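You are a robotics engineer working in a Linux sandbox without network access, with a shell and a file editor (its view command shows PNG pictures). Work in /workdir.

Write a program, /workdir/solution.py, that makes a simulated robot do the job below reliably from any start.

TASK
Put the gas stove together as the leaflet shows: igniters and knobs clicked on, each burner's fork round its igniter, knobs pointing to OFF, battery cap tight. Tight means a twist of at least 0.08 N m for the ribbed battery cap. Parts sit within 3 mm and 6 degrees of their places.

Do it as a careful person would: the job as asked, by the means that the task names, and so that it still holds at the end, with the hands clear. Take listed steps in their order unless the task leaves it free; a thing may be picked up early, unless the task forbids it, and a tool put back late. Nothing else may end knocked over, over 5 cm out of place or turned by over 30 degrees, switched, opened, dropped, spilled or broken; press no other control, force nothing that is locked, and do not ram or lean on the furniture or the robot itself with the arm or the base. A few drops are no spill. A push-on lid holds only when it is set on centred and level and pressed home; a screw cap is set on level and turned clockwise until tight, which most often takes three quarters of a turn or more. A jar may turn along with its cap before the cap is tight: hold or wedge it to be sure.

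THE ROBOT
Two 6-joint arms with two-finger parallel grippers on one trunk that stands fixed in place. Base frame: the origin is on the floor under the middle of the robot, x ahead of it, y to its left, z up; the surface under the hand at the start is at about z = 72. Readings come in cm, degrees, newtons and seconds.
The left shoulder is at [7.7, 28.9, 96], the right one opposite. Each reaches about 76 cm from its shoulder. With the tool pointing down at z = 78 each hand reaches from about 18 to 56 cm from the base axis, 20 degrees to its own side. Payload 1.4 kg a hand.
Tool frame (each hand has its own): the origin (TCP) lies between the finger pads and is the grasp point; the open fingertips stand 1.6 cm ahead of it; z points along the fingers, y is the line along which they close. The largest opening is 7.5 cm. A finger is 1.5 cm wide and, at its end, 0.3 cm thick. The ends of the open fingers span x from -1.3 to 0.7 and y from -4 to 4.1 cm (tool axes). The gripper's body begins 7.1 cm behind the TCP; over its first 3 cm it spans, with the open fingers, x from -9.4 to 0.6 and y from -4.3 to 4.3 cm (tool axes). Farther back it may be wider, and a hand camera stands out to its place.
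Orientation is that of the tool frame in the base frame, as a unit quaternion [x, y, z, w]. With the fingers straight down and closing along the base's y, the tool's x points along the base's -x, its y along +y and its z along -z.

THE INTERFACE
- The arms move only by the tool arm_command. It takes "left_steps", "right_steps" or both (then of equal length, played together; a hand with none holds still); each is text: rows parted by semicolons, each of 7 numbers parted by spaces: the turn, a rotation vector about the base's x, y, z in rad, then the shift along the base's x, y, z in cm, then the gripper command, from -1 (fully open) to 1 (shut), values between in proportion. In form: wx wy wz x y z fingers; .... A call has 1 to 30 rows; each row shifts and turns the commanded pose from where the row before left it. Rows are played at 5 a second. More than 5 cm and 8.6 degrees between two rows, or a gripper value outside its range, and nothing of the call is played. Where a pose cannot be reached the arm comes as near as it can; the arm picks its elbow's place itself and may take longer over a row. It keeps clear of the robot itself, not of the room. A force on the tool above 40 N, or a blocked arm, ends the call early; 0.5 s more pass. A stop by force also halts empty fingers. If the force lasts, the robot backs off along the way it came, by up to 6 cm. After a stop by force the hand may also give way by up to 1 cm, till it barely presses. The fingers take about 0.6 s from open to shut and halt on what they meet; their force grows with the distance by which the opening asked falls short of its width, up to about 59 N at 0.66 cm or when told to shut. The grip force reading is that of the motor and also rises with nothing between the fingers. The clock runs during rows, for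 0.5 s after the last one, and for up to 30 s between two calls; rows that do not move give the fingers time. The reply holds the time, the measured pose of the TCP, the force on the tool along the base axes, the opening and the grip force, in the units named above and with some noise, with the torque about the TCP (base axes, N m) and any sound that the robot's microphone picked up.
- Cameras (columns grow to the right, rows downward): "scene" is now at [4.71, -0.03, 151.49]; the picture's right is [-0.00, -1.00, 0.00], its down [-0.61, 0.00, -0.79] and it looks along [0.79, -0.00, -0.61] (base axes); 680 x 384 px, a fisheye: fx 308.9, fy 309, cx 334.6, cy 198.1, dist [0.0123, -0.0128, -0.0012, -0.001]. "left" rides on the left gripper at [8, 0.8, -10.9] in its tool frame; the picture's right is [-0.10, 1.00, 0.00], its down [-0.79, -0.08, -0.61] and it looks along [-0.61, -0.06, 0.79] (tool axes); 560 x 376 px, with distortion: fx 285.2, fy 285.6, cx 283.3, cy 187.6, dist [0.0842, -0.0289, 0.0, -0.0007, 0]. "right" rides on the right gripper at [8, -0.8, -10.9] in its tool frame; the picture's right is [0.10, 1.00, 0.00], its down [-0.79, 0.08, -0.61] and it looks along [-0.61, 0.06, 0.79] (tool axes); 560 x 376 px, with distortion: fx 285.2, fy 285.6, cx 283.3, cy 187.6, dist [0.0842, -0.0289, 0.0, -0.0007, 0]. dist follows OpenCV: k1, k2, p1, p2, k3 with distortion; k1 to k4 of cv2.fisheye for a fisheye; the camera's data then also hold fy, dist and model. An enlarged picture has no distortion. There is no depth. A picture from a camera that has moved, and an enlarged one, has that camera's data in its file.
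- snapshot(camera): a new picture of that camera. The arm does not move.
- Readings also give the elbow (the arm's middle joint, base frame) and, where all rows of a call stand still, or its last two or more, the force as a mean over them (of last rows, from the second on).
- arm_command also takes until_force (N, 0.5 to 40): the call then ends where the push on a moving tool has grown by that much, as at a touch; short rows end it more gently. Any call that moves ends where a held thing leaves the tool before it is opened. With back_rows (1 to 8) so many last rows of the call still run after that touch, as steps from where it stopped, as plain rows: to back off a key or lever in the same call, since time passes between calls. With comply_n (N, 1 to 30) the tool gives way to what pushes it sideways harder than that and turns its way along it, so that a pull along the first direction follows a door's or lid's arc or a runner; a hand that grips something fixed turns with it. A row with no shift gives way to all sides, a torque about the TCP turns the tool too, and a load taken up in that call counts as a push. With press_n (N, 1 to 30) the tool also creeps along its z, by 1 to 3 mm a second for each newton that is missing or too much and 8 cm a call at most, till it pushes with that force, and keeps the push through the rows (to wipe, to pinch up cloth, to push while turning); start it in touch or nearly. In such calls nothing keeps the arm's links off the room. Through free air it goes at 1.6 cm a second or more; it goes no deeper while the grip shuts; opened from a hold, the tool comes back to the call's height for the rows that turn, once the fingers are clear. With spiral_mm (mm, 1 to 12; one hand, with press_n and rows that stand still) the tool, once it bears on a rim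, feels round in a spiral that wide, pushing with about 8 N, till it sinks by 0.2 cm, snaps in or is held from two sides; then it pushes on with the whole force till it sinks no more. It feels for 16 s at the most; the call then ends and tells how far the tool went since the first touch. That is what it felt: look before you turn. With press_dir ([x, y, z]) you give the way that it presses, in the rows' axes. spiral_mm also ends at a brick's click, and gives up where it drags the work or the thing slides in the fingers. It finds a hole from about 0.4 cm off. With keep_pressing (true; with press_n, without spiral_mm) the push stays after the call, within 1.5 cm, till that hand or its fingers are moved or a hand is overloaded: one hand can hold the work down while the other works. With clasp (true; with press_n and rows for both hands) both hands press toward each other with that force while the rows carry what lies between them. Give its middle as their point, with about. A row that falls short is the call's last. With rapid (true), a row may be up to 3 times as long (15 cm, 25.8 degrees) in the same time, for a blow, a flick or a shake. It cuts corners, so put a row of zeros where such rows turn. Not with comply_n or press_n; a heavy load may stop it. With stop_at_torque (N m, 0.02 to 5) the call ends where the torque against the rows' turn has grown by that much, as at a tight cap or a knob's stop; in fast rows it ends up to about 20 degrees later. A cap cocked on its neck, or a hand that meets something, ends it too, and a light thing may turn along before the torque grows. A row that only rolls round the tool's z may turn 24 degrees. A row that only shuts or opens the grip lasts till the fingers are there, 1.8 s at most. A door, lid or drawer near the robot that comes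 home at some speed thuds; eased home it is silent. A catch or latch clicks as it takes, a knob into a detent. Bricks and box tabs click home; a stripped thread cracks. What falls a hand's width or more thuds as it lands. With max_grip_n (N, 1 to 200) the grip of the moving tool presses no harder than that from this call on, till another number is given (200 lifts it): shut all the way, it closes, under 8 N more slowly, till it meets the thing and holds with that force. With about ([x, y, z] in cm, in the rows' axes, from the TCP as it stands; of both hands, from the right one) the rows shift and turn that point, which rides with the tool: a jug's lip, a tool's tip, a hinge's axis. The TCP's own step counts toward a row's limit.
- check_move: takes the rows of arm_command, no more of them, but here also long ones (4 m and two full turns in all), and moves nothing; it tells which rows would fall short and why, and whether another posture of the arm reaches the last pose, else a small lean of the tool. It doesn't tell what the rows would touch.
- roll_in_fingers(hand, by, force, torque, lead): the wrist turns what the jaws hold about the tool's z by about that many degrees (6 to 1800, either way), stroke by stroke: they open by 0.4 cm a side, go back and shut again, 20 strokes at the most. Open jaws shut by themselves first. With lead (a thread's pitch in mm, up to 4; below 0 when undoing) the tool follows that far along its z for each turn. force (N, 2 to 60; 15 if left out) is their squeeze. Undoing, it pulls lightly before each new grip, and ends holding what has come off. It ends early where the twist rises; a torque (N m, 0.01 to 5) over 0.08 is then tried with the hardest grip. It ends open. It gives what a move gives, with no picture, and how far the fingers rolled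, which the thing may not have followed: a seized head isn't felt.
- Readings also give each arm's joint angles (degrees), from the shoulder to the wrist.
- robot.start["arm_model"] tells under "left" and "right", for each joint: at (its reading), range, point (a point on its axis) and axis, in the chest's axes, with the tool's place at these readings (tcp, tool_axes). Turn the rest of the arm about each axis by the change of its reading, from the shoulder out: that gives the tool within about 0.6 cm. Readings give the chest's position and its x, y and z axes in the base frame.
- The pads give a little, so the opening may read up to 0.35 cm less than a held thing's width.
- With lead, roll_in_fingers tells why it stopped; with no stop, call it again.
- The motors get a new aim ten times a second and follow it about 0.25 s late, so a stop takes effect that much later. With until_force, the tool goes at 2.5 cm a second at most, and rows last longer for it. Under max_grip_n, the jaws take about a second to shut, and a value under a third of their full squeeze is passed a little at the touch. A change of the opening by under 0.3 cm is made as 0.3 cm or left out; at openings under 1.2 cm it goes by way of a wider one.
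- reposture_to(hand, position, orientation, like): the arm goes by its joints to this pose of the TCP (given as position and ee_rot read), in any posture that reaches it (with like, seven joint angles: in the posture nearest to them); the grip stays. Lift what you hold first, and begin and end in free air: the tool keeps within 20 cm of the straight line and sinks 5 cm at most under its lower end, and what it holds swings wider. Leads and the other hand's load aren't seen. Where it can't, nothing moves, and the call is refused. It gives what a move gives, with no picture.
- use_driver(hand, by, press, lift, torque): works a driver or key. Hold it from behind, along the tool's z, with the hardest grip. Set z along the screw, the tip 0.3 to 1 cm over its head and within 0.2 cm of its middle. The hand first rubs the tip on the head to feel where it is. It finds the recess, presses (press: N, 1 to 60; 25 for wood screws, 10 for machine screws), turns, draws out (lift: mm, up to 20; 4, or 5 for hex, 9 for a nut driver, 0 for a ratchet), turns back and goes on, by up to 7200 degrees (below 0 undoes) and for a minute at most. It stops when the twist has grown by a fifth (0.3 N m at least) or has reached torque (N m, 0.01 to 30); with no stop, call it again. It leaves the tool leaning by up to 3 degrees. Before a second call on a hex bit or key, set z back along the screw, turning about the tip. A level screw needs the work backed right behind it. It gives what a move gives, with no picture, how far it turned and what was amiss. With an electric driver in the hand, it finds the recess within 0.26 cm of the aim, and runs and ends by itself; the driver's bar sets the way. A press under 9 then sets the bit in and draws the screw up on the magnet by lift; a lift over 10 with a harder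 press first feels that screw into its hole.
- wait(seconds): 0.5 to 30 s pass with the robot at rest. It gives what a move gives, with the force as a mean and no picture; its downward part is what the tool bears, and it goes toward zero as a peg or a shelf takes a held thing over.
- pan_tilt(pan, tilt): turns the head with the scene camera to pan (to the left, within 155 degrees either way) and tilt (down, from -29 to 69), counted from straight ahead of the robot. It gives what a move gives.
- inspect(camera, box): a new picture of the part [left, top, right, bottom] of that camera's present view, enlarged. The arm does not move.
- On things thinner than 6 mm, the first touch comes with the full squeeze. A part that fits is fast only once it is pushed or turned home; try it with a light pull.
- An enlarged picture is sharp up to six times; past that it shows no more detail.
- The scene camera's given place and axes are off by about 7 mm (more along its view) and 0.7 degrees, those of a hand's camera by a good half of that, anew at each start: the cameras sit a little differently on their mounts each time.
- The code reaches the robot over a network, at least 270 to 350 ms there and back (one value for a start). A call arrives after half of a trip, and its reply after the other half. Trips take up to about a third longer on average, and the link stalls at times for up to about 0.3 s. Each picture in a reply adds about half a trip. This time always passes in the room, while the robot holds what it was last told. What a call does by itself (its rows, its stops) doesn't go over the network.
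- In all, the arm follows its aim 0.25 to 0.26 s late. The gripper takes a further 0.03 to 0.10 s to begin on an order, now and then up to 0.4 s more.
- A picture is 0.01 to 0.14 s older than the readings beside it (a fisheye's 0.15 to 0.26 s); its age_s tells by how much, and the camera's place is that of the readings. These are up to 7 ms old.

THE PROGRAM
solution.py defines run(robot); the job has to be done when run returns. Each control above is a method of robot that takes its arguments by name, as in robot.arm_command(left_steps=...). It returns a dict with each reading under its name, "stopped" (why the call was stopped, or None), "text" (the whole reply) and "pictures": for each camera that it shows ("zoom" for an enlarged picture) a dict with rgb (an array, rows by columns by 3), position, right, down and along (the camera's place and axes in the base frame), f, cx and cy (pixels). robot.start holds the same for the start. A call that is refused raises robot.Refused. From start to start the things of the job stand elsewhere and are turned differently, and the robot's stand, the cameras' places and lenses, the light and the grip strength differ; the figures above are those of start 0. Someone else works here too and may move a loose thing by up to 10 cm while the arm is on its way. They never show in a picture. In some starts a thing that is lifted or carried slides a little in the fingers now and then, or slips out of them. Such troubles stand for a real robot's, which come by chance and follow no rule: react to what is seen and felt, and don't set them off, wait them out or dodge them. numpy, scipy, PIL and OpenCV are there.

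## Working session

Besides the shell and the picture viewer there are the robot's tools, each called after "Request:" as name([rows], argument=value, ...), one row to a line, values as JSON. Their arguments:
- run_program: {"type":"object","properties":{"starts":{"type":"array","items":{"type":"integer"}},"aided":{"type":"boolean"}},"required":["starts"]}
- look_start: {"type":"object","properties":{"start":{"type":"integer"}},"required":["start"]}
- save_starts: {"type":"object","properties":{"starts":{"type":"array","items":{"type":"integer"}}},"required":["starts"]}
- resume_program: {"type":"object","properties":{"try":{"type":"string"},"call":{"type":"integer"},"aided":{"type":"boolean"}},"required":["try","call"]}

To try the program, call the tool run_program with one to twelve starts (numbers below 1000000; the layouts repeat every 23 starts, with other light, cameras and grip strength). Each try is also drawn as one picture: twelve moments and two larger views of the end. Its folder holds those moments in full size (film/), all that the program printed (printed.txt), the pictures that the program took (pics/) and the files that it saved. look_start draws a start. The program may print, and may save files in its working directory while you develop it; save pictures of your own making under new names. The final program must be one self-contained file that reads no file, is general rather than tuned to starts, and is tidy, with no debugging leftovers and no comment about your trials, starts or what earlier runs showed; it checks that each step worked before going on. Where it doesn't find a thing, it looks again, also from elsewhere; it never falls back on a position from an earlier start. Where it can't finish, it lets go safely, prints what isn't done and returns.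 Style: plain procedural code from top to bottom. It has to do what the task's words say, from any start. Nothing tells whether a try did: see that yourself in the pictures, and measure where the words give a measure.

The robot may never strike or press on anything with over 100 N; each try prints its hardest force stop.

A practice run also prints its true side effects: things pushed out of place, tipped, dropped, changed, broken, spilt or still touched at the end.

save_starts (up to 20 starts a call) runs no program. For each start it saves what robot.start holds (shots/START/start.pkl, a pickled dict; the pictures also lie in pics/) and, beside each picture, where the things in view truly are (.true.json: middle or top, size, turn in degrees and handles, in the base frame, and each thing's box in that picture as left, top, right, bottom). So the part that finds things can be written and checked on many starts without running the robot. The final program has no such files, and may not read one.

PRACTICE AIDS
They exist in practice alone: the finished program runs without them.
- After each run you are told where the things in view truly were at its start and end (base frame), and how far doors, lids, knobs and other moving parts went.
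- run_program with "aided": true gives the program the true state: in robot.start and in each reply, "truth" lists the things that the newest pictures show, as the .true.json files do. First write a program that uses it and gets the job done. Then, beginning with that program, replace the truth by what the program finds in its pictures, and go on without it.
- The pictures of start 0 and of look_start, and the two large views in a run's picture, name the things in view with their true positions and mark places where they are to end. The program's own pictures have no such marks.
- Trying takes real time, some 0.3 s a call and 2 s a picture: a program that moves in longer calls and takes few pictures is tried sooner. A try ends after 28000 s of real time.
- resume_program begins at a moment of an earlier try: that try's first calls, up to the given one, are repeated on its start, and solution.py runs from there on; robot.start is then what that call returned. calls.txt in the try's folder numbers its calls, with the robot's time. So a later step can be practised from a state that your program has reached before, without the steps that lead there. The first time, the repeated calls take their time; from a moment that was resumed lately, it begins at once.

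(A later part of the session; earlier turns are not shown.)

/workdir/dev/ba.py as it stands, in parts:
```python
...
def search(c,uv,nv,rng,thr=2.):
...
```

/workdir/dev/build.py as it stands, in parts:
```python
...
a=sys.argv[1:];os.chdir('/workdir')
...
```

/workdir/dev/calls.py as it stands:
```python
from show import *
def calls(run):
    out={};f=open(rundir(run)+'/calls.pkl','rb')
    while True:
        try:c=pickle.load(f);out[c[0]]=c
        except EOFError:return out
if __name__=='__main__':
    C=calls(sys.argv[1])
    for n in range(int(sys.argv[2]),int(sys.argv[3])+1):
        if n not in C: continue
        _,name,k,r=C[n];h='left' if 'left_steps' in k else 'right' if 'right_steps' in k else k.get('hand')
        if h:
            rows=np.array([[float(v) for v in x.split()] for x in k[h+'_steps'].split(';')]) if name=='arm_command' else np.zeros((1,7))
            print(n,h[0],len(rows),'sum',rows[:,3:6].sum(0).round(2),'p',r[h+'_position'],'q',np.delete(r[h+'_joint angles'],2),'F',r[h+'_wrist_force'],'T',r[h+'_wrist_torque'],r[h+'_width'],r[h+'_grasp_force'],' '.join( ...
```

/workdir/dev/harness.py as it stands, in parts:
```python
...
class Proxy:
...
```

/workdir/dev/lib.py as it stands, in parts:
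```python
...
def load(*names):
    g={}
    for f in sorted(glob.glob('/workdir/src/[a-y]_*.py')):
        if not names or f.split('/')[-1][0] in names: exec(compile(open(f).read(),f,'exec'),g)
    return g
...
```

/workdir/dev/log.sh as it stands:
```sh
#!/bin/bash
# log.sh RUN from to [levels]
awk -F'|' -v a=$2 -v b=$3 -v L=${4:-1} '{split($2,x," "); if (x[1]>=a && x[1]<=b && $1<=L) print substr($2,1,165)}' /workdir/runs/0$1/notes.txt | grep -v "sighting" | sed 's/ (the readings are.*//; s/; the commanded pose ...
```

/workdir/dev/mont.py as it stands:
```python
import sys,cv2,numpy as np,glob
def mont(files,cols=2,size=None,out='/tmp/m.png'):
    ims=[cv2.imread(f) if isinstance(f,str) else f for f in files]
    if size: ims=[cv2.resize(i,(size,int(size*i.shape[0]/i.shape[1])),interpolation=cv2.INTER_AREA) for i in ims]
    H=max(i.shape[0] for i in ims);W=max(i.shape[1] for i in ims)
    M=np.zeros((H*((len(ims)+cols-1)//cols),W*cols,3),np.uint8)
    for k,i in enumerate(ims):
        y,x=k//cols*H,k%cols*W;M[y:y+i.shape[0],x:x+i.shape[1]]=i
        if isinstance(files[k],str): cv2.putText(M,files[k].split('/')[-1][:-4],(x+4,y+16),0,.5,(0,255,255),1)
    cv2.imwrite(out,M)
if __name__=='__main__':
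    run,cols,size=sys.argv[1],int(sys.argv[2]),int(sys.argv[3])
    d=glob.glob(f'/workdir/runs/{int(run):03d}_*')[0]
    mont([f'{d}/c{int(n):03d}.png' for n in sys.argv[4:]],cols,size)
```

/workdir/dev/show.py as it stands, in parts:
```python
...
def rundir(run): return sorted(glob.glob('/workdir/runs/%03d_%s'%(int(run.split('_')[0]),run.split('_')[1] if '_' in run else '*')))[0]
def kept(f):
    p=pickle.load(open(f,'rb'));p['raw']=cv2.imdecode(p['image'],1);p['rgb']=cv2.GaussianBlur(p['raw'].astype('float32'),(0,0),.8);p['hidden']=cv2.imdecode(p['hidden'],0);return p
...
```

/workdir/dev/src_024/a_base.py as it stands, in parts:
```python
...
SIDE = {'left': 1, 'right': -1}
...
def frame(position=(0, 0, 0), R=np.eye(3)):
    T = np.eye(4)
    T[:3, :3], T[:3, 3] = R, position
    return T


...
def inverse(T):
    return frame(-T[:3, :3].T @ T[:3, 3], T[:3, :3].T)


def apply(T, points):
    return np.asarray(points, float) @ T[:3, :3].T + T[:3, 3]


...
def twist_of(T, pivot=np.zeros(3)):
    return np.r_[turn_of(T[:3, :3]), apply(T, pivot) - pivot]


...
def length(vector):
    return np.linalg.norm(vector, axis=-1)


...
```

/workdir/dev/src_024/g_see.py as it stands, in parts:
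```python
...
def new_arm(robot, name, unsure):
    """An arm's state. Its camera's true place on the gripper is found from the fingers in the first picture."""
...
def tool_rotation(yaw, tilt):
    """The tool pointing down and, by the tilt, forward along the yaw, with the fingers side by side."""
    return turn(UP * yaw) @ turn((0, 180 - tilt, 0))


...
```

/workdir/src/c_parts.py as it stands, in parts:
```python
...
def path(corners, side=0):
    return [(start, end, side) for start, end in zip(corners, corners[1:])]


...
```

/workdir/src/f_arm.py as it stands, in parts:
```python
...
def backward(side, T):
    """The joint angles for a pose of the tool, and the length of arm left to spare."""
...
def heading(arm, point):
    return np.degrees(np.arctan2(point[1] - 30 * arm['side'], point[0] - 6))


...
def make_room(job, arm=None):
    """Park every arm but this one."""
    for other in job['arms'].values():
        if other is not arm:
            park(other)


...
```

```bash
cd /workdir/dev; python calls.py 27_start10 14 19 | cut -c1-420; python calls.py 27_start10 30 47 | cut -c1-420; ../dev/log.sh 27_start10 0 50 4 | grep -v "^.. *thing" | head -70
```

```text
14 l 8 sum [ 19.3    1.14 -11.3 ] p [27.31, 54.37, 91.09] q [-4.900e+01  8.800e+00  1.103e+02  4.590e+01  8.970e+01 -1.000e-01] F [0.3, 1.6, 1.5] T [-0.06, 0.0, -0.05] 7.5 0.0 
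16 l 8 sum [ 9.4  -1.76 -0.63] p [36.39, 52.58, 89.04] q [-36.9   4.6 126.7  10.6  88.3  -3.9] F [3.1, 3.9, -0.2] T [-0.06, 0.07, 0.06] 7.5 0.0 
18 l 8 sum [-6.53 -8.55 -1.47] p [29.84, 44.22, 88.64] q [-32.9 -11.5 138.8  24.1  81.2 -20.6] F [0.4, 1.6, 2.3] T [-0.01, 0.04, 0.07] 7.5 0.1 
30 r 9 sum [-8.94 -5.34 -1.91] p [26.09, 22.71, 86.68] q [ 67.3  54.3  53.2  44.3  77.7 -23.2] F [1.7, 3.0, 1.2] T [-0.06, 0.0, -0.09] 7.5 0.2 
32 r 10 sum [-3.97 10.79 -0.97] p [21.51, 33.6, 88.2] q [ 80.   61.2  46.9  22.7 108.9  15.7] F [0.5, 0.4, 2.9] T [-0.1, 0.01, 0.09] 7.5 0.1 
34 r 11 sum [16.22 -5.6  -0.29] p [38.47, 27.69, 87.45] q [60.9 60.4 51.  16.5 91.1  0.6] F [0.7, 2.4, 1.4] T [-0.07, 0.1, -0.07] 7.5 0.0 
36 r 30 sum [-27.5  -80.7   16.66] p [10.5, -52.79, 103.5] q [-78.3  -0.4  92.   85.6  90.6  -0.4] F [-0.4, -0.6, 1.4] T [-0.01, 0.02, 0.07] 7.5 0.0 
37 r 3 sum [-2.59 -0.36  0.  ] p [7.78, -53.21, 103.5] q [-85.2  -0.3  92.   85.6  90.4  -0.4] F [-0.3, -1.4, 1.3] T [-0.01, 0.03, 0.01] 7.5 0.0 
38 l 20 sum [ 36.51 -41.41  -8.53] p [43.84, 12.12, 93.2] q [24.4 37.1 65.4 70.1 87.3 -2.2] F [-6.7, 3.0, -2.5] T [0.05, 0.03, 0.06] 7.5 0.0 
40 l 15 sum [-0.39 49.37 -2.52] p [44.01, 61.07, 91.76] q [-39.3  38.7  67.4  50.8  88.8  -4.1] F [1.3, 0.5, 1.1] T [-0.02, 0.03, 0.06] 7.5 0.1 
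42 l 20 sum [-23.74 -46.74   4.02] p [20.88, 14.08, 94.2] q [ 44.6  -3.9 116.6  64.7  86.7  -1. ] F [3.0, -1.8, 1.3] T [0.0, -0.06, -0.05] 7.5 0.1 
44 l 19 sum [ 5.16 51.93 -0.58] p [25.62, 66.03, 94.25] q [-61.2  41.   57.1  79.6  89.5  -4.4] F [-3.7, -6.4, -2.2] T [-0.01, -0.05, 0.05] 7.5 0.0 
46 l 16 sum [-12.51 -35.96   0.22] p [15.48, 31.53, 96.31] q [-11.1 -32.6 131.2  78.8  88.   -3.1] F [1.2, 1.3, 1.4] T [0.04, 0.1, -0.06] 7.5 0.0 
0 fingers left 0.94 [0.05,0.26,-0.21,-0.19,-0.37,-0.]
0 fingers right 0.96 [-0.17,0.23,0.13,-0.03,-0.13,-0.15]
3 glide left 23.04 [-0.4,0.,0.,0.,0.,0.] [-0.65,-0.84,-0.47,0.28,0.15,-0.44]
6 glide right 23.33 [-0.4,0.,0.,0.,0.,0.] [-0.24,-0.68,-0.86,-0.04,0.58,-0.61]
13 scene 0.99 [0.5,-0.66,-4.29,0.84,-0.25,1.64]
13 lost ['rack', 'drip ring', 'drip ring', 'bezel', 'knob', 'large flame ring', 'large burner cap']
14 glide left 32.37 [0.4,1.45,0.8,-1.,-0.2,0.57] [0.39,0.31,-0.57,0.13,-0.34,-0.11]
15 calibrate 0.99 [1.62,-1.58,-2.5,-0.74,1.1,0.25]
16 glide left 37.86 [0.4,-1.45,0.8,-1.,-0.8,-0.78] [0.34,-0.57,-0.15,-0.09,0.08,0.01]
17 calibrate 0.98 [0.01,-0.02,-0.89,0.14,-0.15,0.06]
18 glide left 27.76 [0.4,-1.45,0.8,-1.,-0.8,-0.78] [0.05,-2.77,0.05,0.07,0.16,-0.16]
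19 calibrate 0.97 [-0.3,0.06,-0.27,0.19,-0.3,-0.04]
20 glide left 37.85 [-0.4,1.45,-0.8,1.,0.8,-0.78] [-0.15,-0.17,-1.52,1.46,0.13,-0.17]
21 calibrate 0.99 [0.13,0.17,0.26,-0.18,0.1,0.05]
22 glide left 40.56 [0.4,1.45,0.8,-1.,0.22,0.78] [0.27,0.05,0.49,-0.33,0.,0.03]
23 calibrate 0.97 [-0.07,0.26,-0.01,-0.01,0.06,-0.05]
23 errors [-0.13,-1.37,-0.46,1.94,-0.43,0.89,-0.04,0.4,0.61,2.72,1.89,2.66,-0.2,-0.23,-0.06,0.02,-0.,-0.02,0.5,-0.25,0.52]
24 glide left 23.14 [-0.4,0.,0.,0.,0.,0.] [-0.37,-0.74,-0.3,-0.07,-0.08,-0.15]
26 glide right 59.39 [0.4,1.45,-0.8,-1.,-0.19,0.2] [0.63,-0.71,0.57,-0.02,-0.42,0.8]
27 calibrate 0.96 [2.42,-1.31,0.32,-1.04,0.92,1.13]
28 glide right 64.75 [-0.4,1.45,0.8,-1.,0.8,-0.78] [-0.47,-0.42,0.18,0.53,0.34,-0.11]
29 calibrate 0.98 [-0.16,-0.06,0.01,-0.25,0.04,-0.1]
30 glide right 56.41 [0.4,0.74,0.8,1.,-0.8,-0.78] [0.14,0.29,-0.61,2.35,-0.06,-0.05]
31 calibrate 0.98 [0.26,0.32,0.44,-0.29,0.13,0.04]
32 glide right 65.46 [0.4,1.45,0.8,-1.,0.8,0.78] [0.34,-0.92,-2.61,4.14,-0.41,-0.26]
33 calibrate 0.92 [0.2,0.27,-0.15,-0.13,-0.13,-0.07]
34 glide right 66.20 [-0.4,1.45,0.8,-1.,-0.8,-0.78] [-0.83,-0.87,-1.49,2.86,-0.1,0.15]
35 calibrate 0.95 [0.09,-0.04,0.23,-0.18,0.15,0.1]
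35 errors [-0.51,-0.4,0.13,1.64,-0.46,0.2,-0.19,0.55,0.03,1.56,-0.33,1.,-0.15,0.18,0.,0.01,0.01,0.,0.29,-0.09,0.15]
37 glide right 23.28 [-0.4,0.,0.,0.,0.,0.] [-0.29,-0.22,-5.15,3.72,0.34,-0.41]
38 glide left 41.85 [0.4,1.45,-0.8,-1.,-0.8,-0.78] [0.26,-0.24,0.66,-0.8,-0.17,-0.24]
39 lost ['rack', 'drip ring', 'drip ring', 'bezel', 'large flame ring', 'large burner cap']
40 glide left 49.09 [-0.4,1.45,0.8,-1.,0.69,-0.78] [-0.65,-0.49,0.55,-0.79,0.29,-0.03]
41 lost ['rack', 'drip ring', 'drip ring', 'bezel', 'large flame ring', 'large burner cap']
42 glide left 21.79 [0.4,-1.45,0.8,1.,-0.8,0.78] [0.04,-1.05,0.38,-0.08,-0.32,-0.2]
43 lost ['rack', 'drip ring', 'drip ring', 'bezel', 'large flame ring', 'large burner cap']
44 glide left 41.03 [-0.4,1.45,-0.8,1.,0.8,-0.78] [-0.26,-0.03,-0.06,0.3,0.37,-0.13]
45 lost ['rack', 'drip ring', 'bezel']
46 glide left 9.60 [0.4,-1.45,0.8,-0.49,-0.76,0.65] [-4.68,5.88,-7.34,0.03,-0.26,0.12]
47 lost ['rack', 'drip ring', 'bezel']
48 glide left 23.30 [-0.4,1.45,-0.8,-1.,0.8,-0.78] [2.81,4.24,-7.88,3.43,0.86,6.15]
49 lost ['rack', 'drip ring', 'bezel']
50 glide left 37.44 [0.4,1.45,-0.8,1.,-0.8,-0.78] [-3.86,-0.16,-3.96,5.09,-0.33,0.35]
```

```bash
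cd /workdir; ls shots/10/pics start0 ; python - <<'E'
import cv2,numpy as np,glob
ims=[]
for s in (10,2,0,7):
    ims.append(cv2.imread(glob.glob(f'/workdir/shots/{s}/pics/*scene.png')[0]))
cv2.imwrite('/tmp/m.png',np.vstack([np.hstack(ims[:2]),np.hstack(ims[2:])]))
E
cd dev; python - <<'E'
from show import *
d=rundir('27_start10');ims=[]
for f in sorted(glob.glob(d+'/k0013_*.pkl')):
    p=kept(f);ims.append(cv2.resize(p['raw'][...,::-1],(460,460)))
cv2.imwrite('/tmp/m2.png',np.hstack(ims))
E
```

```text
shots/10/pics:
000_left.json
000_left.png
000_left.true.json
000_right.json
000_right.png
000_right.true.json
000_scene.json
000_scene.png
000_scene.true.json

start0:
pics
```

View /tmp/m.png

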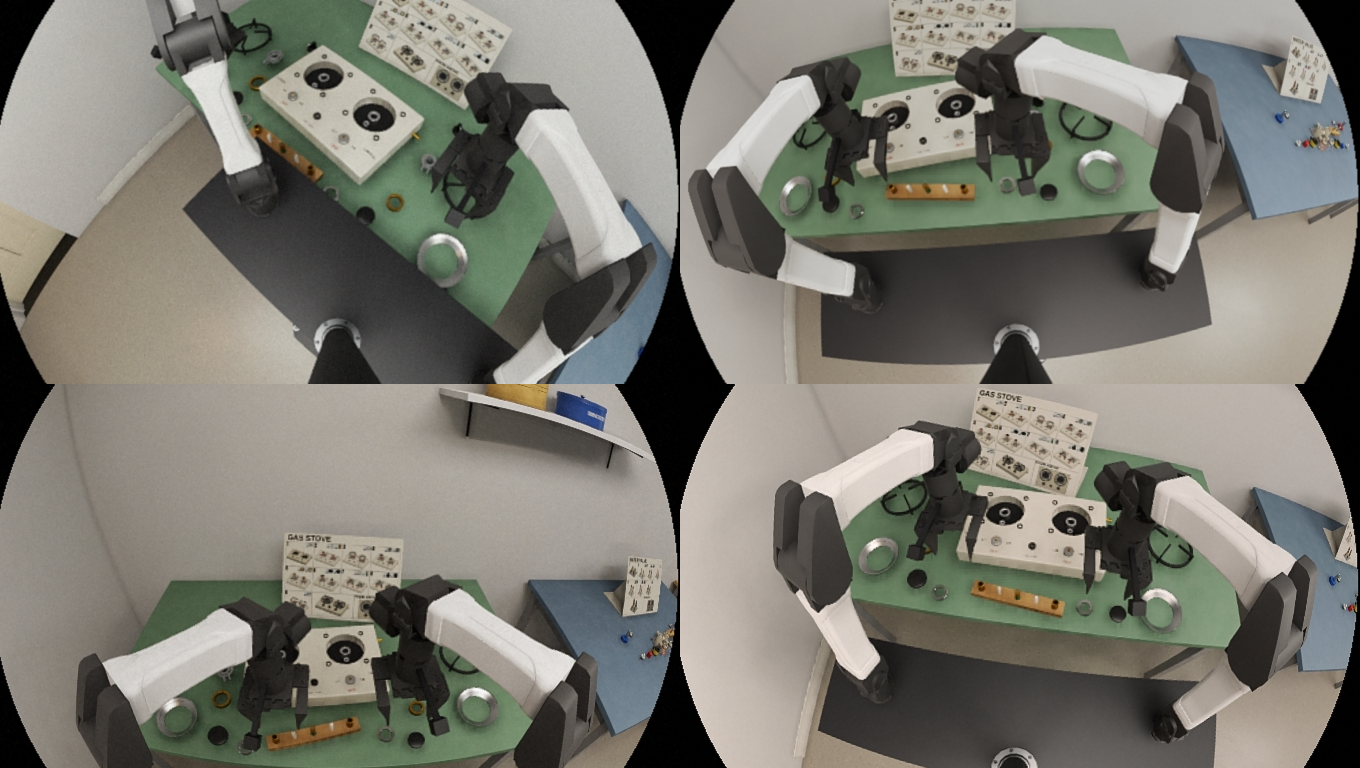

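View /tmp/m2.png

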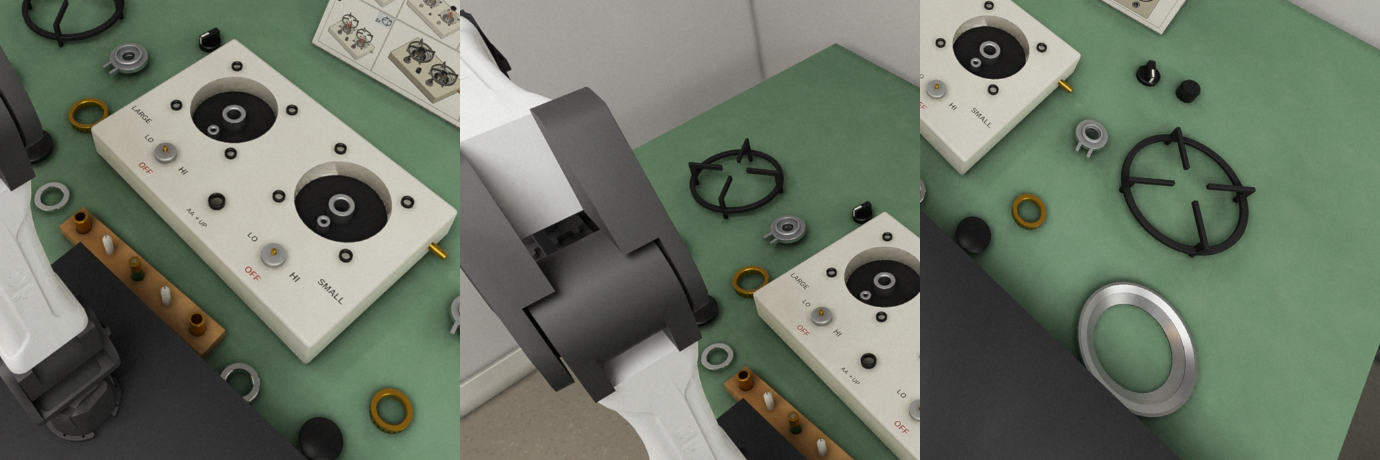

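```bash
cd /workdir/dev; cat lib.py | head -60; grep -l check_move *.py; python - <<'E'
from lib import *
import pickle
g=load('a','b','c','d','e')
for s,pts in ((10,[(184,209),(250,148),(510,345)]),(2,[(821-680,357),(1212-680,323),(1200-680,232),(826-680,262)])):
    d=pickle.load(open(f'/workdir/shots/{s}/start.pkl','rb'));p=g['read_picture'](d['pictures']['scene'])
    for z in (88,89.3):
        x,y=np.meshgrid(np.arange(-30,30,.1),np.arange(-70,70,.1));P=np.c_[x.ravel(),y.ravel(),np.full(x.size,z)]
        px=g['project'](p,P)
        print(s,z,[P[np.argmin(np.linalg.norm(px-q,axis=1))][:2].round(1) for q in pts])
    print(d['arm_model']['left'])
E
python - <<'E'
import json,glob
for s in range(20):
    t=json.load(open(glob.glob(f'/workdir/shots/{s}/pics/*scene*.true.json')[0]))
    t=t['things'] if isinstance(t,dict) else t
    print(s,[ (x['centre'][:2], x.get('turn') or x.get('yaw')) for x in t if 'stove' in x['name']], 'min x', min(x['centre'][0] for x in t), [x['centre'][:2] for x in t if 'battery' in x['name']])
E
```

```text
import glob,pickle,json,sys,time
def load(*names):
    g={}
    for f in sorted(glob.glob('/workdir/src/[a-y]_*.py')):
        if not names or f.split('/')[-1][0] in names: exec(compile(open(f).read(),f,'exec'),g)
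    return g
import cv2,numpy as np
from mont import mont
_L={}
def rlog(run):
    if run not in _L:
        d=glob.glob(f'/workdir/runs/{run:03d}_*' if isinstance(run,int) else f'/workdir/runs/{run}')[0];_L[run]=(d,pickle.load(open(d+'/log.pkl','rb')))
    return _L[run]
def rawpic(run,n):
    d,L=rlog(run);c=dict(L[n-1][3]['cam']);c['rgb']=cv2.imread(f'{d}/c{n:03d}.png')[...,::-1].copy();c['state']=L[n-1][3]['state'];c['which']=L[n-1][2]['camera'];return c
def overlay(g,pic,items,k=2,box=None,gam=.75):
    im=(255*(np.clip(pic['rgb'][...,::-1],0,255)/255.)**gam).astype('uint8').copy();allp=[]
    for it in items:
        P=g['visible_edges'](pic,it[0],it[1],it[2] if len(it)>2 else ())[0];u=g['project'](pic,P);allp.append(u[g['in_view'](pic,u)])
    u=np.vstack(allp) if allp else np.zeros((0,2));x0=y0=0
    if box and len(u):
        c=(u.min(0)+u.max(0))/2;s=int((u.max(0)-u.min(0)).max()*.6+8);x0,y0=int(c[0])-s,int(c[1])-s
        im=cv2.copyMakeBorder(im,900,900,900,900,0)[y0+900:y0+900+2*s,x0+900:x0+900+2*s];k=box/(2*s)
    im=cv2.resize(im,None,fx=k,fy=k,interpolation=cv2.INTER_CUBIC)
    for a in u: cv2.circle(im,tuple(((a-(x0,y0)+.5)*k-.5).round().astype(int).tolist()),1,(255,0,255),-1)
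    return im
def dimfit(g,maker,par,free,views,prior={},reaches=(5,4,3,2.5,2.5),sig=.15):
    """views: [pic,T,doubt,others]; joint fit of dims and poses"""
    ap,tw,pr,inv=g['apply'],g['twist'],g['project'],g['inverse'];par0=dict(par);T0=[v[1] for v in views];nf=len(free);x=np.zeros(nf+6*len(views));x[:nf]=[par[k] for k in free]
    ob=g['blocked'];orr=g['raster']
    def alled(sh,eye):
        g['blocked']=lambda s,p,e,sense=1:np.zeros(len(p),bool);r=g['edges'](sh,eye);g['blocked']=ob;return r
    for reach in reaches:
        pp={**par,**dict(zip(free,x))};sh=maker(**pp);g['raster']=lambda p:None;shs=[maker(**{**pp,f:pp[f]+1e-6}) for f in free];g['raster']=orr;Js=[];rs=[]
        for k,(pic,_,doubt,oth) in enumerate(views):
            piv=ap(T0[k],[0,0,sh['height']/2]);xs=x[nf+6*k:nf+6*k+6];T=tw(xs,piv)@T0[k];eye=ap(inv(T),pic['pose'][:3,3]);P,D=alled(sh,eye)
            V=ap(inv(T),g['visible_edges'](pic,sh,T,oth)[0]);vis=(np.abs(P[:,None]-V[None]).sum(2).min(1)<1e-6)
            uv,nv=g['normals'](pic,ap(T,P),D@T[:3,:3].T);z=np.clip(pic['focus'][0]/600,1,1.6);off,ok=g['find_edges'](pic,uv,nv,reach*z);ok&=vis
            J=np.zeros((ok.sum(),len(x)))
            for j,s in enumerate(shs):
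                P2=alled(s,eye)[0]
                if len(P2)==len(P): J[:,j]=((pr(pic,ap(T,P2))-uv)*nv).sum(1)[ok]/1e-6
            for j in range(6): J[:,nf+6*k+j]=((pr(pic,ap(tw(xs+1e-4*np.eye(6)[j],piv)@T0[k],P))-uv)*nv).sum(1)[ok]/1e-4
            Js.append(J/z);rs.append(-off[ok]/z)
        J=np.vstack(Js);r0=np.concatenate(rs);dx=np.zeros(len(x));W=np.zeros((len(x),len(x)));m=np.zeros(len(x))
        for j,f in enumerate(free): m[j],s=prior.get(f,(par0[f],sig));W[j,j]=1/s**2
        for k,v in enumerate(views): W[nf+6*k:nf+6*k+6,nf+6*k:nf+6*k+6]=np.linalg.inv(v[2])
        for it in range(5):
            r=r0+J@dx;w=1/(1+(r/(reach*.25))**2);A=J.T@(J*w[:,None])+W;dx-=np.linalg.solve(A,J.T@(w*r)+W@(x+dx-m))
        x+=dx
    par.update({f:float(v) for f,v in zip(free,x)});sd=np.sqrt(np.diag(np.linalg.inv(A)));sh=maker(**par)
    for k,v in enumerate(views): v[1]=tw(x[nf+6*k:nf+6*k+6],ap(T0[k],[0,0,sh['height']/2]))@T0[k]
    print('  rms',[round(float(np.median(np.abs(a))*1.48),2) if len(a) else None for a in rs][:14],' '.join('%s=%.3f(%.0f)'%(f,par[f],sd[j]*1000) for j,f in enumerate(free)))
    return x[nf:].reshape(-1,6)
10 88 [array([-6.7, 42.3]), array([13.6, 41.6]), array([ 16.6, -29.5])]
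10 89.3 [array([-6.6, 41.5]), array([13.3, 40.8]), array([ 16.2, -28.8])]
{'at': [-62.66, 20.85, 0.0, 83.75, 74.83, 90.57, -61.72], 'range': [[-148.0, 173.0], [-88.0, 118.0], [0.0, 0.0], [2.0, 175.0], [-88.0, 88.0], [2.0, 178.0], [-118.0, 118.0]], 'point': [[6.0, 30.0, -4.09], [6.92, 31.78, 0.0], [6.92, 31.78, 0.0], [11.24, 40.12, 24.67], [22.82, 62.53, 24.3], [24.67, 66.1, 16.94], [22.84, 62.64, 13.37]], 'axis': [[0.0, 0.0, -1.0], [-0.8883, 0.4593, 0.0], [0.0, 0.0, 0.0], [-0.8883, 0.4593, 0.0], [-0.8883, 0.4593, 0.0], [0.4593, 0.8882, 0.0098], [0.0042, -0.0133, 0.9999]], 'slides': [False, False, False, False, False, False, False], 'tcp': [18.38, 62.74, 0.29], 'tool_axes': [[-0.9999, -0.0164, 0.004], [-0.0163, 0.9998, 0.0133], [-0.0042, 0.0133, -0.9999]]}
2 88 [array([-7.1, 41.3]), array([ -7.2, -42.2]), array([ 13.4, -43.5]), array([13.9, 39.9])]
2 89.3 [array([-6.9, 40.3]), array([ -7. , -41.3]), array([ 13.1, -42.6]), array([13.6, 39. ])]
{'at': [5.84, 0.17, 0.0, 108.71, 71.1, 90.24, 5.39], 'range': [[-148.0, 173.0], [-88.0, 118.0], [0.0, 0.0], [2.0, 175.0], [-88.0, 88.0], [2.0, 178.0], [-118.0, 118.0]], 'point': [[6.0, 30.0, -4.09], [7.99, 29.79, 0.0], [7.99, 29.79, 0.0], [8.07, 29.79, 26.4], [33.06, 27.23, 24.15], [36.99, 26.83, 16.75], [33.06, 27.25, 13.22]], 'axis': [[0.0, 0.0, -1.0], [0.1017, 0.9948, 0.0], [0.0, 0.0, 0.0], [0.1017, 0.9948, 0.0], [0.1017, 0.9948, 0.0], [0.9948, -0.1017, 0.0002], [-0.0006, -0.0042, 1.0]], 'slides': [False, False, False, False, False, False, False], 'tcp': [28.67, 27.34, 0.11], 'tool_axes': [[-1.0, 0.0078, -0.0006], [0.0078, 1.0, 0.0042], [0.0006, 0.0042, -1.0]]}
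0 [([61.2, 4.7], -85.0)] min x 34.8 [[39.3, 5.1]]
1 [([62.5, 2.9], -91.0)] min x 35.9 [[41.0, 3.5]]
2 [([56.4, 20.7], -85.0)] min x 31.4 [[34.9, 20.2]]
3 [([57.3, 2.6], -92.0)] min x 35.1 [[38.0, 4.1]]
4 [([62.4, 6.0], -92.0)] min x 36.0 [[40.6, 4.1]]
5 [([61.5, 2.7], -90.0)] min x 35.0 [[44.2, -0.6]]
6 [([61.1, 4.7], -95.0)] min x 34.2 [[38.2, 5.8]]
7 [([58.7, 2.0], -92.0)] min x 35.5 [[36.8, 5.4]]
8 [([58.6, 6.0], -85.0)] min x 35.2 [[36.9, 7.4]]
9 [([61.2, 6.1], -83.0)] min x 35.3 [[36.0, 8.0]]
10 [([41.3, 38.2], -94.0)] min x 20.3 [[21.0, 41.5]]
11 [([59.9, 4.4], -82.0)] min x 36.1 [[36.4, 4.6]]
12 [([62.9, 6.0], -97.0)] min x 35.5 [[38.1, 1.9]]
13 [([62.5, 6.3], -91.0)] min x 35.8 [[43.0, 7.7]]
14 [([60.1, 5.0], -99.0)] min x 35.3 [[37.5, 3.5]]
15 [([58.7, 5.1], -90.0)] min x 35.4 [[37.5, 7.9]]
16 [([60.9, 5.6], -100.0)] min x 35.4 [[39.0, 4.9]]
17 [([58.2, 7.0], -86.0)] min x 36.6 [[38.5, 3.0]]
18 [([57.2, 3.3], -91.0)] min x 37.2 [[38.8, 7.7]]
19 [([62.8, 6.0], -87.0)] min x 34.9 [[38.0, 5.3]]
```

```bash
cd /workdir; cp -r src dev/src_027; cat > dev/e9.py <<'E'
def run(robot):
    robot = Proxy(robot); unsure=set(SIDE)
    arms={name: new_arm(robot, name, unsure) for name in SIDE}
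    job=dict(arms=arms); make_room(job)
    def probe(arm, poses):
        poses=[arm['aim']]+poses
        steps=[twist_of(b @ inverse(a), a[:3, 3]) for a, b in zip(poses, poses[1:])]
        rows=';'.join(' '.join(f'{v:.5f}' for v in (*np.radians(s[:3]),*s[3:],-1)) for s in steps)
        r=robot.check_move(**{arm['name']+'_steps':rows}); return r
    arm=arms['left']
    r=probe(arm,[frame((25,45,95),tool_rotation(30,0)),frame((21,36,74),tool_rotation(20,0))]);print(r)
    for x,y in ((21,31.5),(21,36.5),(21,41.5),(21,46.5),(24,31.5),(27,31.5),(30,31.5)):
        for extra in (-100,-60,0,60,100):
            for tilt in (0,):
                p=np.array([x,y,74.]);R=tool_rotation(heading(arm,p)+extra,tilt);T=frame(p,R)
                q,sp=backward(1,T)
                r=probe(arm,[frame(p+(8,0,20),R),frame(p+(0,0,15),R),frame(p+(0,0,8),R),T])
                print(x,y,extra,tilt,q.round(),r['text'].replace('\n',' | ')[:420])
    arm=arms['right']
    for x,y in ((21,26),(21,31.5),(21,36.5)):
        for tilt in (45,55):
            p=np.array([x,y,74.]);R=tool_rotation(heading(arm,p),tilt);T=frame(p,R)
            q,sp=backward(-1,T)
            r=probe(arm,[frame((45,-30,100),tool_rotation(0,0)),frame((35,y-10,95),R),frame(p+(0,0,15),R),frame(p+(0,0,8),R),T])
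            print(x,y,tilt,q.round(),round(sp,1),r['text'].replace('\n',' | ')[:420])
E
python dev/build.py --tail e9.py
```

```text
built 1700 lines
```

Request:
run_program(starts=[10], aided=true)

```text
start 10: the program ran to its end; ended at 33 s after 48 calls; force stops 0; side effects: none; picture: runs/028_start10/film.png
truly, at the start (base frame, cm): cream gas stove middle [41.3, 38.2, 75.9], turned -94.0 degrees; brass mixer tube middle [20.7, 51.5, 74.6], turned -88.0 degrees; drip ring middle [24.4, 82.8, 72.9], turned -93.0 degrees; large burner head middle [43.9, 70.5, 73.4], turned -92.0 degrees; large flame ring middle [33.5, 66.8, 72.6], turned -88.0 degrees; large burner cap middle [24.3, 67.8, 72.7], turned -62.0 degrees; black pan support middle [46.4, 86.4, 74.4], turned -100.0 degrees; chrome knob bezel middle [21.2, 59.2, 72.4], turned -111.0 degrees; brass mixer tube middle [21.3, 31.5, 74.6], turned -88.0 degrees; drip ring middle [25.3, -8.4, 72.9], turned -99.0 degrees; small burner head middle [43.9, 9.8, 73.4], turned -80.0 degrees; small flame ring middle [29.5, 10.1, 72.6], turned -104.0 degrees; small burner cap middle [21.8, 13.6, 72.7], turned -108.0 degrees; black pan support middle [46.2, -3.8, 74.4], turned -96.0 degrees; chrome knob bezel middle [20.3, 24.0, 72.4], turned -83.0 degrees; green igniter battery middle [21.0, 41.5, 75.1], turned -88.0 degrees
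truly, at the end (base frame, cm): cream gas stove middle [41.3, 38.2, 75.9], turned -94.0 degrees; brass mixer tube middle [20.7, 51.5, 74.6], turned -88.0 degrees; drip ring middle [24.4, 82.8, 72.9], turned -93.0 degrees; large burner head middle [43.9, 70.5, 73.4], turned -92.0 degrees; large flame ring middle [33.5, 66.8, 72.6], turned -88.0 degrees; large burner cap middle [24.3, 67.8, 72.7], turned -62.0 degrees; black pan support middle [46.4, 86.4, 74.4], turned -100.0 degrees; chrome knob bezel middle [21.2, 59.2, 72.4], turned -111.0 degrees; brass mixer tube middle [21.3, 31.5, 74.6], turned -88.0 degrees; drip ring middle [25.3, -8.4, 72.9], turned -99.0 degrees; small burner head middle [43.9, 9.8, 73.4], turned -80.0 degrees; small flame ring middle [29.5, 10.1, 72.6], turned -104.0 degrees; small burner cap middle [21.8, 13.6, 72.7], turned -108.0 degrees; black pan support middle [46.2, -3.8, 74.4], turned -96.0 degrees; chrome knob bezel middle [20.3, 24.0, 72.4], turned -83.0 degrees; green igniter battery middle [21.0, 41.5, 75.1], turned -88.0 degrees
 90. -88.] left hand would fall short: row 1, 2, 3, 4 (row 1: joint 6 at its end (1 is at the shoulder); short by 18.8 cm and 94.0 degrees; another posture of the arm reaches the last pose)
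27 31.5 -60 0 [  5.  22. 144.  14.  90. -51.] every row is in reach
27 31.5 0 0 [ -4.  25. 140.  16.  90.  -0.] every row is in reach
27 31.5 60 0 [-13.  22. 144.  14.  90.  51.] every row is in reach
27 31.5 100 0 [-16.  19. 151.  10.  90.  88.] every row is in reach
30 31.5 -100 0 [  7.  22. 144.  14.  90. -89.] left hand would fall short: row 1, 2, 3, 4 (row 1: joint 6 at its end (1 is at the shoulder); short by 20.4 cm and 96.0 degrees; another posture of the arm reaches the last pose)
30 31.5 -60 0 [  5.  26. 137.  17.  90. -52.] every row is in reach
30 31.5 0 0 [ -4.  29. 132.  19.  90.  -0.] every row is in reach
30 31.5 60 0 [-12.  26. 137.  17.  90.  52.] every row is in reach
30 31.5 100 0 [-14.  22. 144.  14.  90.  89.] every row is in reach
21 26 45 [75. 58. 84. -8. 90.  0.] 9.5 right hand would fall short: row 1, 4, 5 (row 1: joint 4 at its end (1 is at the shoulder); short by 3.8 cm and 7.0 degrees; no clear posture reaches the last pose from here; it does with the tool turned by [5.0, 20.0, 21.0] degrees about the base axes)
21 26 55 [ 75.  57.  95. -27.  90.   0.] 12.5 right hand would fall short: row 1, 4, 5 (row 1: joint 4 at its end (1 is at the shoulder); short by 3.8 cm and 7.0 degrees; no clear posture reaches the last pose from here; it does with the tool turned by [4.0, 17.0, 25.0] degrees about the base axes)
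21 31.5 45 [76. 70. 60.  5. 90.  0.] 4.2 right hand would fall short: row 1, 4, 5 (row 1: joint 4 at its end (1 is at the shoulder); short by 3.8 cm and 7.0 degrees; no clear posture reaches the last pose from here)
21 31.5 55 [ 76.  66.  75. -16.  90.   0.] 7.2 right hand would fall short: row 1, 4, 5 (row 1: joint 4 at its end (1 is at the shoulder); short by 3.8 cm and 7.0 degrees; no clear posture reaches the last pose from here; it does with the tool turned by [4.0, 17.0, 25.0] degrees about the base axes)
21 36.5 45 [77. 92. 14. 29. 90.  0.] -0.7 right hand would fall short: row 1, 3, 4, 5 (row 1: joint 4 at its end (1 is at the shoulder); short by 3.8 cm and 7.0 degrees; no clear posture reaches the last pose from here)
21 36.5 55 [77. 78. 49. -2. 90.  0.] 2.4 right hand would fall short: row 1, 4, 5 (row 1: joint 4 at its end (1 is at the shoulder); short by 3.8 cm and 7.0 degrees; no clear posture reaches the last pose from here)
```

```bash
cd /workdir; cut -c1-330 runs/028_start10/printed.txt | sed 's/left hand would fall short//; s/(1 is at the shoulder)//' | head -34
```

```text
0 fingers left 0.94 [0.05,0.26,-0.21,-0.19,-0.37,-0.]
0 fingers right 0.96 [-0.17,0.23,0.13,-0.03,-0.13,-0.15]
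{'stopped': None, 'text': ": row 2 (row 2: the arm would meet the robot's body; short by 1.6 cm and 1.0 degrees; no clear posture reaches the last pose from here; it does with the tool turned by [-5.0, 14.0, 0.0] degrees about the base axes)", 'left hand would fall short': "row 2 (row 2: the arm would m
21 31.5 -100 0 [ 11.  11. 164.   5.  90. -83.] : row 3, 4 (row 3: the arm would meet the robot's body; short by 3.3 cm and 0.0 degrees; no clear posture reaches the last pose from here; it does with the tool turned by [2.0, 30.0, 0.0] degrees about the base axes)
21 31.5 -60 0 [  7.  14. 158.   7.  90. -48.] : row 3, 4 (row 3: the arm would meet the robot's body; short by 0.8 cm and 0.0 degrees; no clear posture reaches the last pose from here; it does with the tool turned by [-9.0, 12.0, 0.0] degrees about the base axes)
21 31.5 0 0 [ -6.  17. 154.   9.  90.  -0.] : row 2, 3, 4 (row 2: the arm would meet the robot's body; short by 0.7 cm and 0.0 degrees; no clear posture reaches the last pose from here; it does with the tool turned by [-2.0, 15.0, 0.0] degrees about the base axes)
21 31.5 60 0 [-18.  14. 158.   7.  90.  48.] : row 3, 4 (row 3: the arm would meet the robot's body; short by 2.0 cm and 0.0 degrees; no clear posture reaches the last pose from here; it does with the tool turned by [-5.0, 14.0, 0.0] degrees about the base axes)
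21 31.5 100 0 [-23.  11. 164.   5.  90.  83.] : row 3, 4 (row 3: the arm would meet the robot's body; short by 3.9 cm and 0.0 degrees; no clear posture reaches the last pose from here)
21 36.5 -100 0 [ -8.  12. 162.   6.  90. -84.] : row 3, 4 (row 3: the arm would meet the robot's body; short by 2.5 cm and 0.0 degrees; no clear posture reaches the last pose from here; it does with the tool turned by [-7.0, 29.0, 0.0] degrees about the base axes)
21 36.5 -60 0 [-12.  16. 155.   9.  90. -48.] : row 4 (row 4: the arm would meet the robot's body; short by 1.3 cm and 0.0 degrees; no clear posture reaches the last pose from here; it does with the tool turned by [-12.0, 9.0, 0.0] degrees about the base axes)
21 36.5 0 0 [-23.  19. 151.  10.  90.  -0.] : row 3, 4 (row 3: the arm would meet the robot's body; short by 5.5 cm and 0.0 degrees; no clear posture reaches the last pose from here; it does with the tool turned by [-6.0, 14.0, 0.0] degrees about the base axes)
21 36.5 60 0 [-35.  16. 155.   9.  90.  48.] : row 3, 4 (row 3: the arm would meet the robot's body; short by 2.5 cm and 0.0 degrees; no clear posture reaches the last pose from here; it does with the tool turned by [-19.0, 23.0, 0.0] degrees about the base axes)
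21 36.5 100 0 [-39.  12. 162.   6.  90.  84.] : row 3, 4 (row 3: the arm would meet the robot's body; short by 3.8 cm and 0.0 degrees; no clear posture reaches the last pose from here)
21 41.5 -100 0 [-24.  16. 156.   8.  90. -87.] : row 3, 4 (row 3: the arm would meet the robot's body; short by 1.8 cm and 0.0 degrees; no clear posture reaches the last pose from here; it does with the tool turned by [-7.0, 13.0, 0.0] degrees about the base axes)
21 41.5 -60 0 [-27.  19. 149.  11.  90. -50.] every row is in reach
21 41.5 0 0 [-37.  22. 145.  13.  90.  -0.] : row 4 (row 4: the arm would meet the robot's body; short by 1.5 cm and 0.0 degrees; no clear posture reaches the last pose from here; it does with the tool turned by [-9.0, 12.0, 0.0] degrees about the base axes)
21 41.5 60 0 [-48.  19. 149.  11.  90.  50.] : row 3, 4 (row 3: the arm would meet the robot's body; short by 3.2 cm and 0.0 degrees; no clear posture reaches the last pose from here; it does with the tool turned by [-24.0, 18.0, 0.0] degrees about the base axes)
21 41.5 100 0 [-51.  16. 156.   8.  90.  87.] : row 3, 4 (row 3: the arm would meet the robot's body; short by 3.5 cm and 0.0 degrees; no clear posture reaches the last pose from here)
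21 46.5 -100 0 [-36.  20. 148.  12.  90. -89.] : row 4 (row 4: the arm would meet the robot's body; short by 8.1 cm and 0.0 degrees; no clear posture reaches the last pose from here; it does with the tool turned by [-9.0, 12.0, 0.0] degrees about the base axes)
21 46.5 -60 0 [-39.  24. 141.  15.  90. -51.] every row is in reach
21 46.5 0 0 [-48.  26. 136.  17.  90.  -0.] : row 4 (row 4: the arm would meet the robot's body; short by 1.5 cm and 0.0 degrees; no clear posture reaches the last pose from here; it does with the tool turned by [-11.0, 10.0, 0.0] degrees about the base axes)
21 46.5 60 0 [-57.  24. 141.  15.  90.  51.] every row is in reach
21 46.5 100 0 [-59.  20. 148.  12.  90.  89.] : row 3, 4 (row 3: the arm would meet the robot's body; short by 1.0 cm and 0.0 degrees; no clear posture reaches the last pose from here; it does with the tool turned by [-15.0, -3.0, 0.0] degrees about the base axes)
24 31.5 -100 0 [  9.  15. 158.   7.  90. -86.] : row 1, 2, 3, 4 (row 1: joint 6 at its end ; short by 17.2 cm and 92.0 degrees; another posture of the arm reaches the last pose)
24 31.5 -60 0 [  6.  18. 151.  10.  90. -49.] every row is in reach
24 31.5 0 0 [ -5.  21. 147.  12.  90.  -0.] : row 4 (row 4: the arm would meet the robot's body; short by 1.2 cm and 0.0 degrees; no clear posture reaches the last pose from here; it does with the tool turned by [-11.0, 10.0, 0.0] degrees about the base axes)
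24 31.5 60 0 [-15.  18. 151.  10.  90.  49.] every row is in reach
24 31.5 100 0 [-19.  15. 158.   7.  90.  86.] : row 4 (row 4: the arm would meet the robot's body; short by 7.3 cm and 0.0 degrees; no clear posture reaches the last pose from here; it does with the tool turned by [-8.0, -13.0, 0.0] degrees about the base axes)
27 31.5 -100 0 [  8.  19. 151.  10.  90. -88.] : row 1, 2, 3, 4 (row 1: joint 6 at its end ; short by 18.8 cm and 94.0 degrees; another posture of the arm reaches the last pose)
27 31.5 -60 0 [  5.  22. 144.  14.  90. -51.] every row is in reach
27 31.5 0 0 [ -4.  25. 140.  16.  90.  -0.] every row is in reach
27 31.5 60 0 [-13.  22. 144.  14.  90.  51.] every row is in reach
27 31.5 100 0 [-16.  19. 151.  10.  90.  88.] every row is in reach
30 31.5 -100 0 [  7.  22. 144.  14.  90. -89.] : row 1, 2, 3, 4 (row 1: joint 6 at its end ; short by 20.4 cm and 96.0 degrees; another posture of the arm reaches the last pose)
```

```bash
cd /workdir/dev; python - <<'E'
from show import *
d=rundir('27_start10');fs=sorted(glob.glob(d+'/k0013_*.pkl'))
for f,pts in ((fs[0],[(80,243),(50,275),(200,357),(290,440)]),(fs[2],[(10,215),(150,345),(255,440)])):
    p=kept(f);k=p['size'][0]/460
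    for z in (88,89.3,91.9):
        x,y=np.meshgrid(np.arange(-30,30,.1),np.arange(-70,70,.1));P=np.c_[x.ravel(),y.ravel(),np.full(x.size,z)]
        px=g['project'](p,P)
        print(z,[P[np.argmin(np.linalg.norm(px-np.array(q)*k,axis=1))][:2].round(1) for q in pts],p['pose'][:3,3].round(1))
E
python - <<'E'
import re,numpy as np,sys
sys.path.insert(0,'/workdir/dev')
from lib import *
g=load();globals().update({k:v for k,v in g.items() if k[0]!='_'})
rows=[]
for l in open('/workdir/runs/028_start10/printed.txt'):
    m=re.match(r'(\d+) ([\d.]+) (-?\d+) 0 \[',l)
    if not m or 'joint 6' in l: continue
    x,y,e=map(float,m.groups());bad=re.search(r'short: row ([\d, ]+)',l);bad=[int(v) for v in re.findall(r'\d',bad.group(1))] if bad else []
    arm=dict(side=1);p=np.array([x,y,74.]);R=tool_rotation(heading(arm,p)+e,0)
    for row,dz in ((2,15),(3,8),(4,0)):
        T=frame(p+(0,0,dz),R)
        def gap(P):
            P=apply(T,P);return length(np.maximum(np.c_[P[:,0]-16,np.abs(P[:,1])-42,P[:,2]-89.3,87-P[:,2]],0)).min()
        cam=[(8,.8,-10.9),(7,.8,-13.4)];ax=[(-4.4,0,z) for z in np.arange(-20,-6,1.)]
        rows.append((row in bad,round(gap(cam),1),round(gap(ax),1),x,y,e,row,round(backward(1,T)[0][2])))
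for r in sorted(rows,key=lambda r:(r[0],min(r[1]+2,r[2]))):
    if r[0] or min(r[1]+2,r[2])<8.5: print(r)
E
```

```text
88 [array([16.4, 41.7]), array([12.1, 41. ]), array([16.5, 24.5]), array([16.7, 13.9])] [  2.1   6.2 148.4]
89.3 [array([16. , 40.9]), array([11.9, 40.2]), array([16.2, 24.1]), array([16.4, 13.7])] [  2.1   6.2 148.4]
91.9 [array([15.4, 39.4]), array([11.4, 38.7]), array([15.5, 23.3]), array([15.8, 13.4])] [  2.1   6.2 148.4]
88 [array([16.8, 16.7]), array([17.1, -1.1]), array([ 17.4, -11.7])] [  2.1   6.2 148.4]
89.3 [array([16.5, 16.5]), array([16.8, -1. ]), array([ 17.1, -11.4])] [  2.1   6.2 148.4]
91.9 [array([15.8, 16.1]), array([16.1, -0.6]), array([ 16.4, -10.6])] [  2.1   6.2 148.4]
(False, np.float64(2.9), np.float64(9.1), 21.0, 41.5, -60.0, 4, 149)
(False, np.float64(3.6), np.float64(8.5), 21.0, 36.5, -60.0, 3, 149)
(False, np.float64(3.6), np.float64(8.8), 21.0, 41.5, 0.0, 3, 140)
(False, np.float64(3.6), np.float64(11.1), 21.0, 46.5, 0.0, 3, 132)
(False, np.float64(3.6), np.float64(12.4), 24.0, 31.5, 0.0, 3, 141)
(False, np.float64(3.6), np.float64(15.4), 27.0, 31.5, 0.0, 4, 140)
(False, np.float64(4.3), np.float64(9.9), 24.0, 31.5, 60.0, 4, 151)
(False, np.float64(4.6), np.float64(10.5), 24.0, 31.5, -60.0, 4, 151)
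(False, np.float64(4.7), np.float64(15.4), 27.0, 31.5, 0.0, 3, 135)
(False, np.float64(4.9), np.float64(9.1), 21.0, 41.5, -60.0, 3, 144)
(False, np.float64(9.9), np.float64(6.9), 24.0, 31.5, 100.0, 3, 151)
(False, np.float64(13.7), np.float64(7.2), 21.0, 36.5, 100.0, 2, 143)
(False, np.float64(5.3), np.float64(9.9), 24.0, 31.5, 60.0, 3, 145)
(False, np.float64(14.8), np.float64(7.4), 21.0, 41.5, 100.0, 2, 139)
(False, np.float64(5.5), np.float64(10.5), 24.0, 31.5, -60.0, 3, 145)
(False, np.float64(12.4), np.float64(7.7), 21.0, 31.5, 100.0, 2, 145)
(False, np.float64(11.9), np.float64(7.8), 21.0, 46.5, -100.0, 3, 143)
(False, np.float64(12.4), np.float64(8.2), 21.0, 31.5, -100.0, 2, 145)
(False, np.float64(6.3), np.float64(18.4), 30.0, 31.5, 0.0, 4, 132)
(False, np.float64(6.4), np.float64(9.4), 21.0, 46.5, 60.0, 4, 141)
(True, np.float64(0.0), np.float64(9.4), 21.0, 31.5, 0.0, 4, 154)
(True, np.float64(0.0), np.float64(8.5), 21.0, 36.5, -60.0, 4, 155)
(True, np.float64(0.0), np.float64(9.0), 21.0, 36.5, 0.0, 4, 151)
(True, np.float64(0.0), np.float64(8.8), 21.0, 41.5, 0.0, 4, 145)
(True, np.float64(0.0), np.float64(11.1), 21.0, 46.5, 0.0, 4, 136)
(True, np.float64(9.5), np.float64(2.6), 21.0, 36.5, 100.0, 3, 155)
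(True, np.float64(8.2), np.float64(2.6), 21.0, 36.5, 100.0, 4, 162)
(True, np.float64(11.0), np.float64(3.0), 21.0, 41.5, 100.0, 3, 150)
(True, np.float64(9.6), np.float64(3.0), 21.0, 41.5, 100.0, 4, 156)
(True, np.float64(1.0), np.float64(12.4), 24.0, 31.5, 0.0, 4, 147)
(True, np.float64(1.4), np.float64(6.8), 21.0, 31.5, 60.0, 4, 158)
(True, np.float64(1.6), np.float64(7.6), 21.0, 31.5, -60.0, 4, 158)
(True, np.float64(7.3), np.float64(3.8), 21.0, 31.5, 100.0, 3, 157)
(True, np.float64(6.1), np.float64(3.8), 21.0, 31.5, 100.0, 4, 164)
(True, np.float64(7.3), np.float64(4.7), 21.0, 31.5, -100.0, 3, 157)
(True, np.float64(6.3), np.float64(4.7), 21.0, 31.5, -100.0, 4, 164)
(True, np.float64(3.4), np.float64(5.5), 21.0, 36.5, 60.0, 4, 155)
(True, np.float64(4.9), np.float64(5.5), 21.0, 36.5, 60.0, 3, 149)
(True, np.float64(3.6), np.float64(9.4), 21.0, 31.5, 0.0, 3, 148)
(True, np.float64(3.6), np.float64(9.0), 21.0, 36.5, 0.0, 3, 145)
(True, np.float64(3.7), np.float64(7.6), 21.0, 31.5, -60.0, 3, 152)
(True, np.float64(3.7), np.float64(6.8), 21.0, 31.5, 60.0, 3, 152)
(True, np.float64(6.4), np.float64(5.9), 21.0, 41.5, 60.0, 3, 144)
(True, np.float64(5.1), np.float64(5.9), 21.0, 41.5, 60.0, 4, 149)
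(True, np.float64(5.9), np.float64(6.0), 21.0, 36.5, -100.0, 3, 155)
(True, np.float64(4.4), np.float64(6.0), 21.0, 36.5, -100.0, 4, 162)
(True, np.float64(9.0), np.float64(6.9), 24.0, 31.5, 100.0, 4, 158)
(True, np.float64(8.1), np.float64(7.0), 21.0, 41.5, -100.0, 3, 150)
(True, np.float64(6.6), np.float64(7.0), 21.0, 41.5, -100.0, 4, 156)
(True, np.float64(11.9), np.float64(7.0), 21.0, 46.5, 100.0, 3, 143)
(True, np.float64(10.5), np.float64(7.0), 21.0, 46.5, 100.0, 4, 148)
(True, np.float64(10.6), np.float64(7.8), 21.0, 46.5, -100.0, 4, 148)
(True, np.float64(10.6), np.float64(11.5), 21.0, 31.5, 0.0, 2, 137)
```

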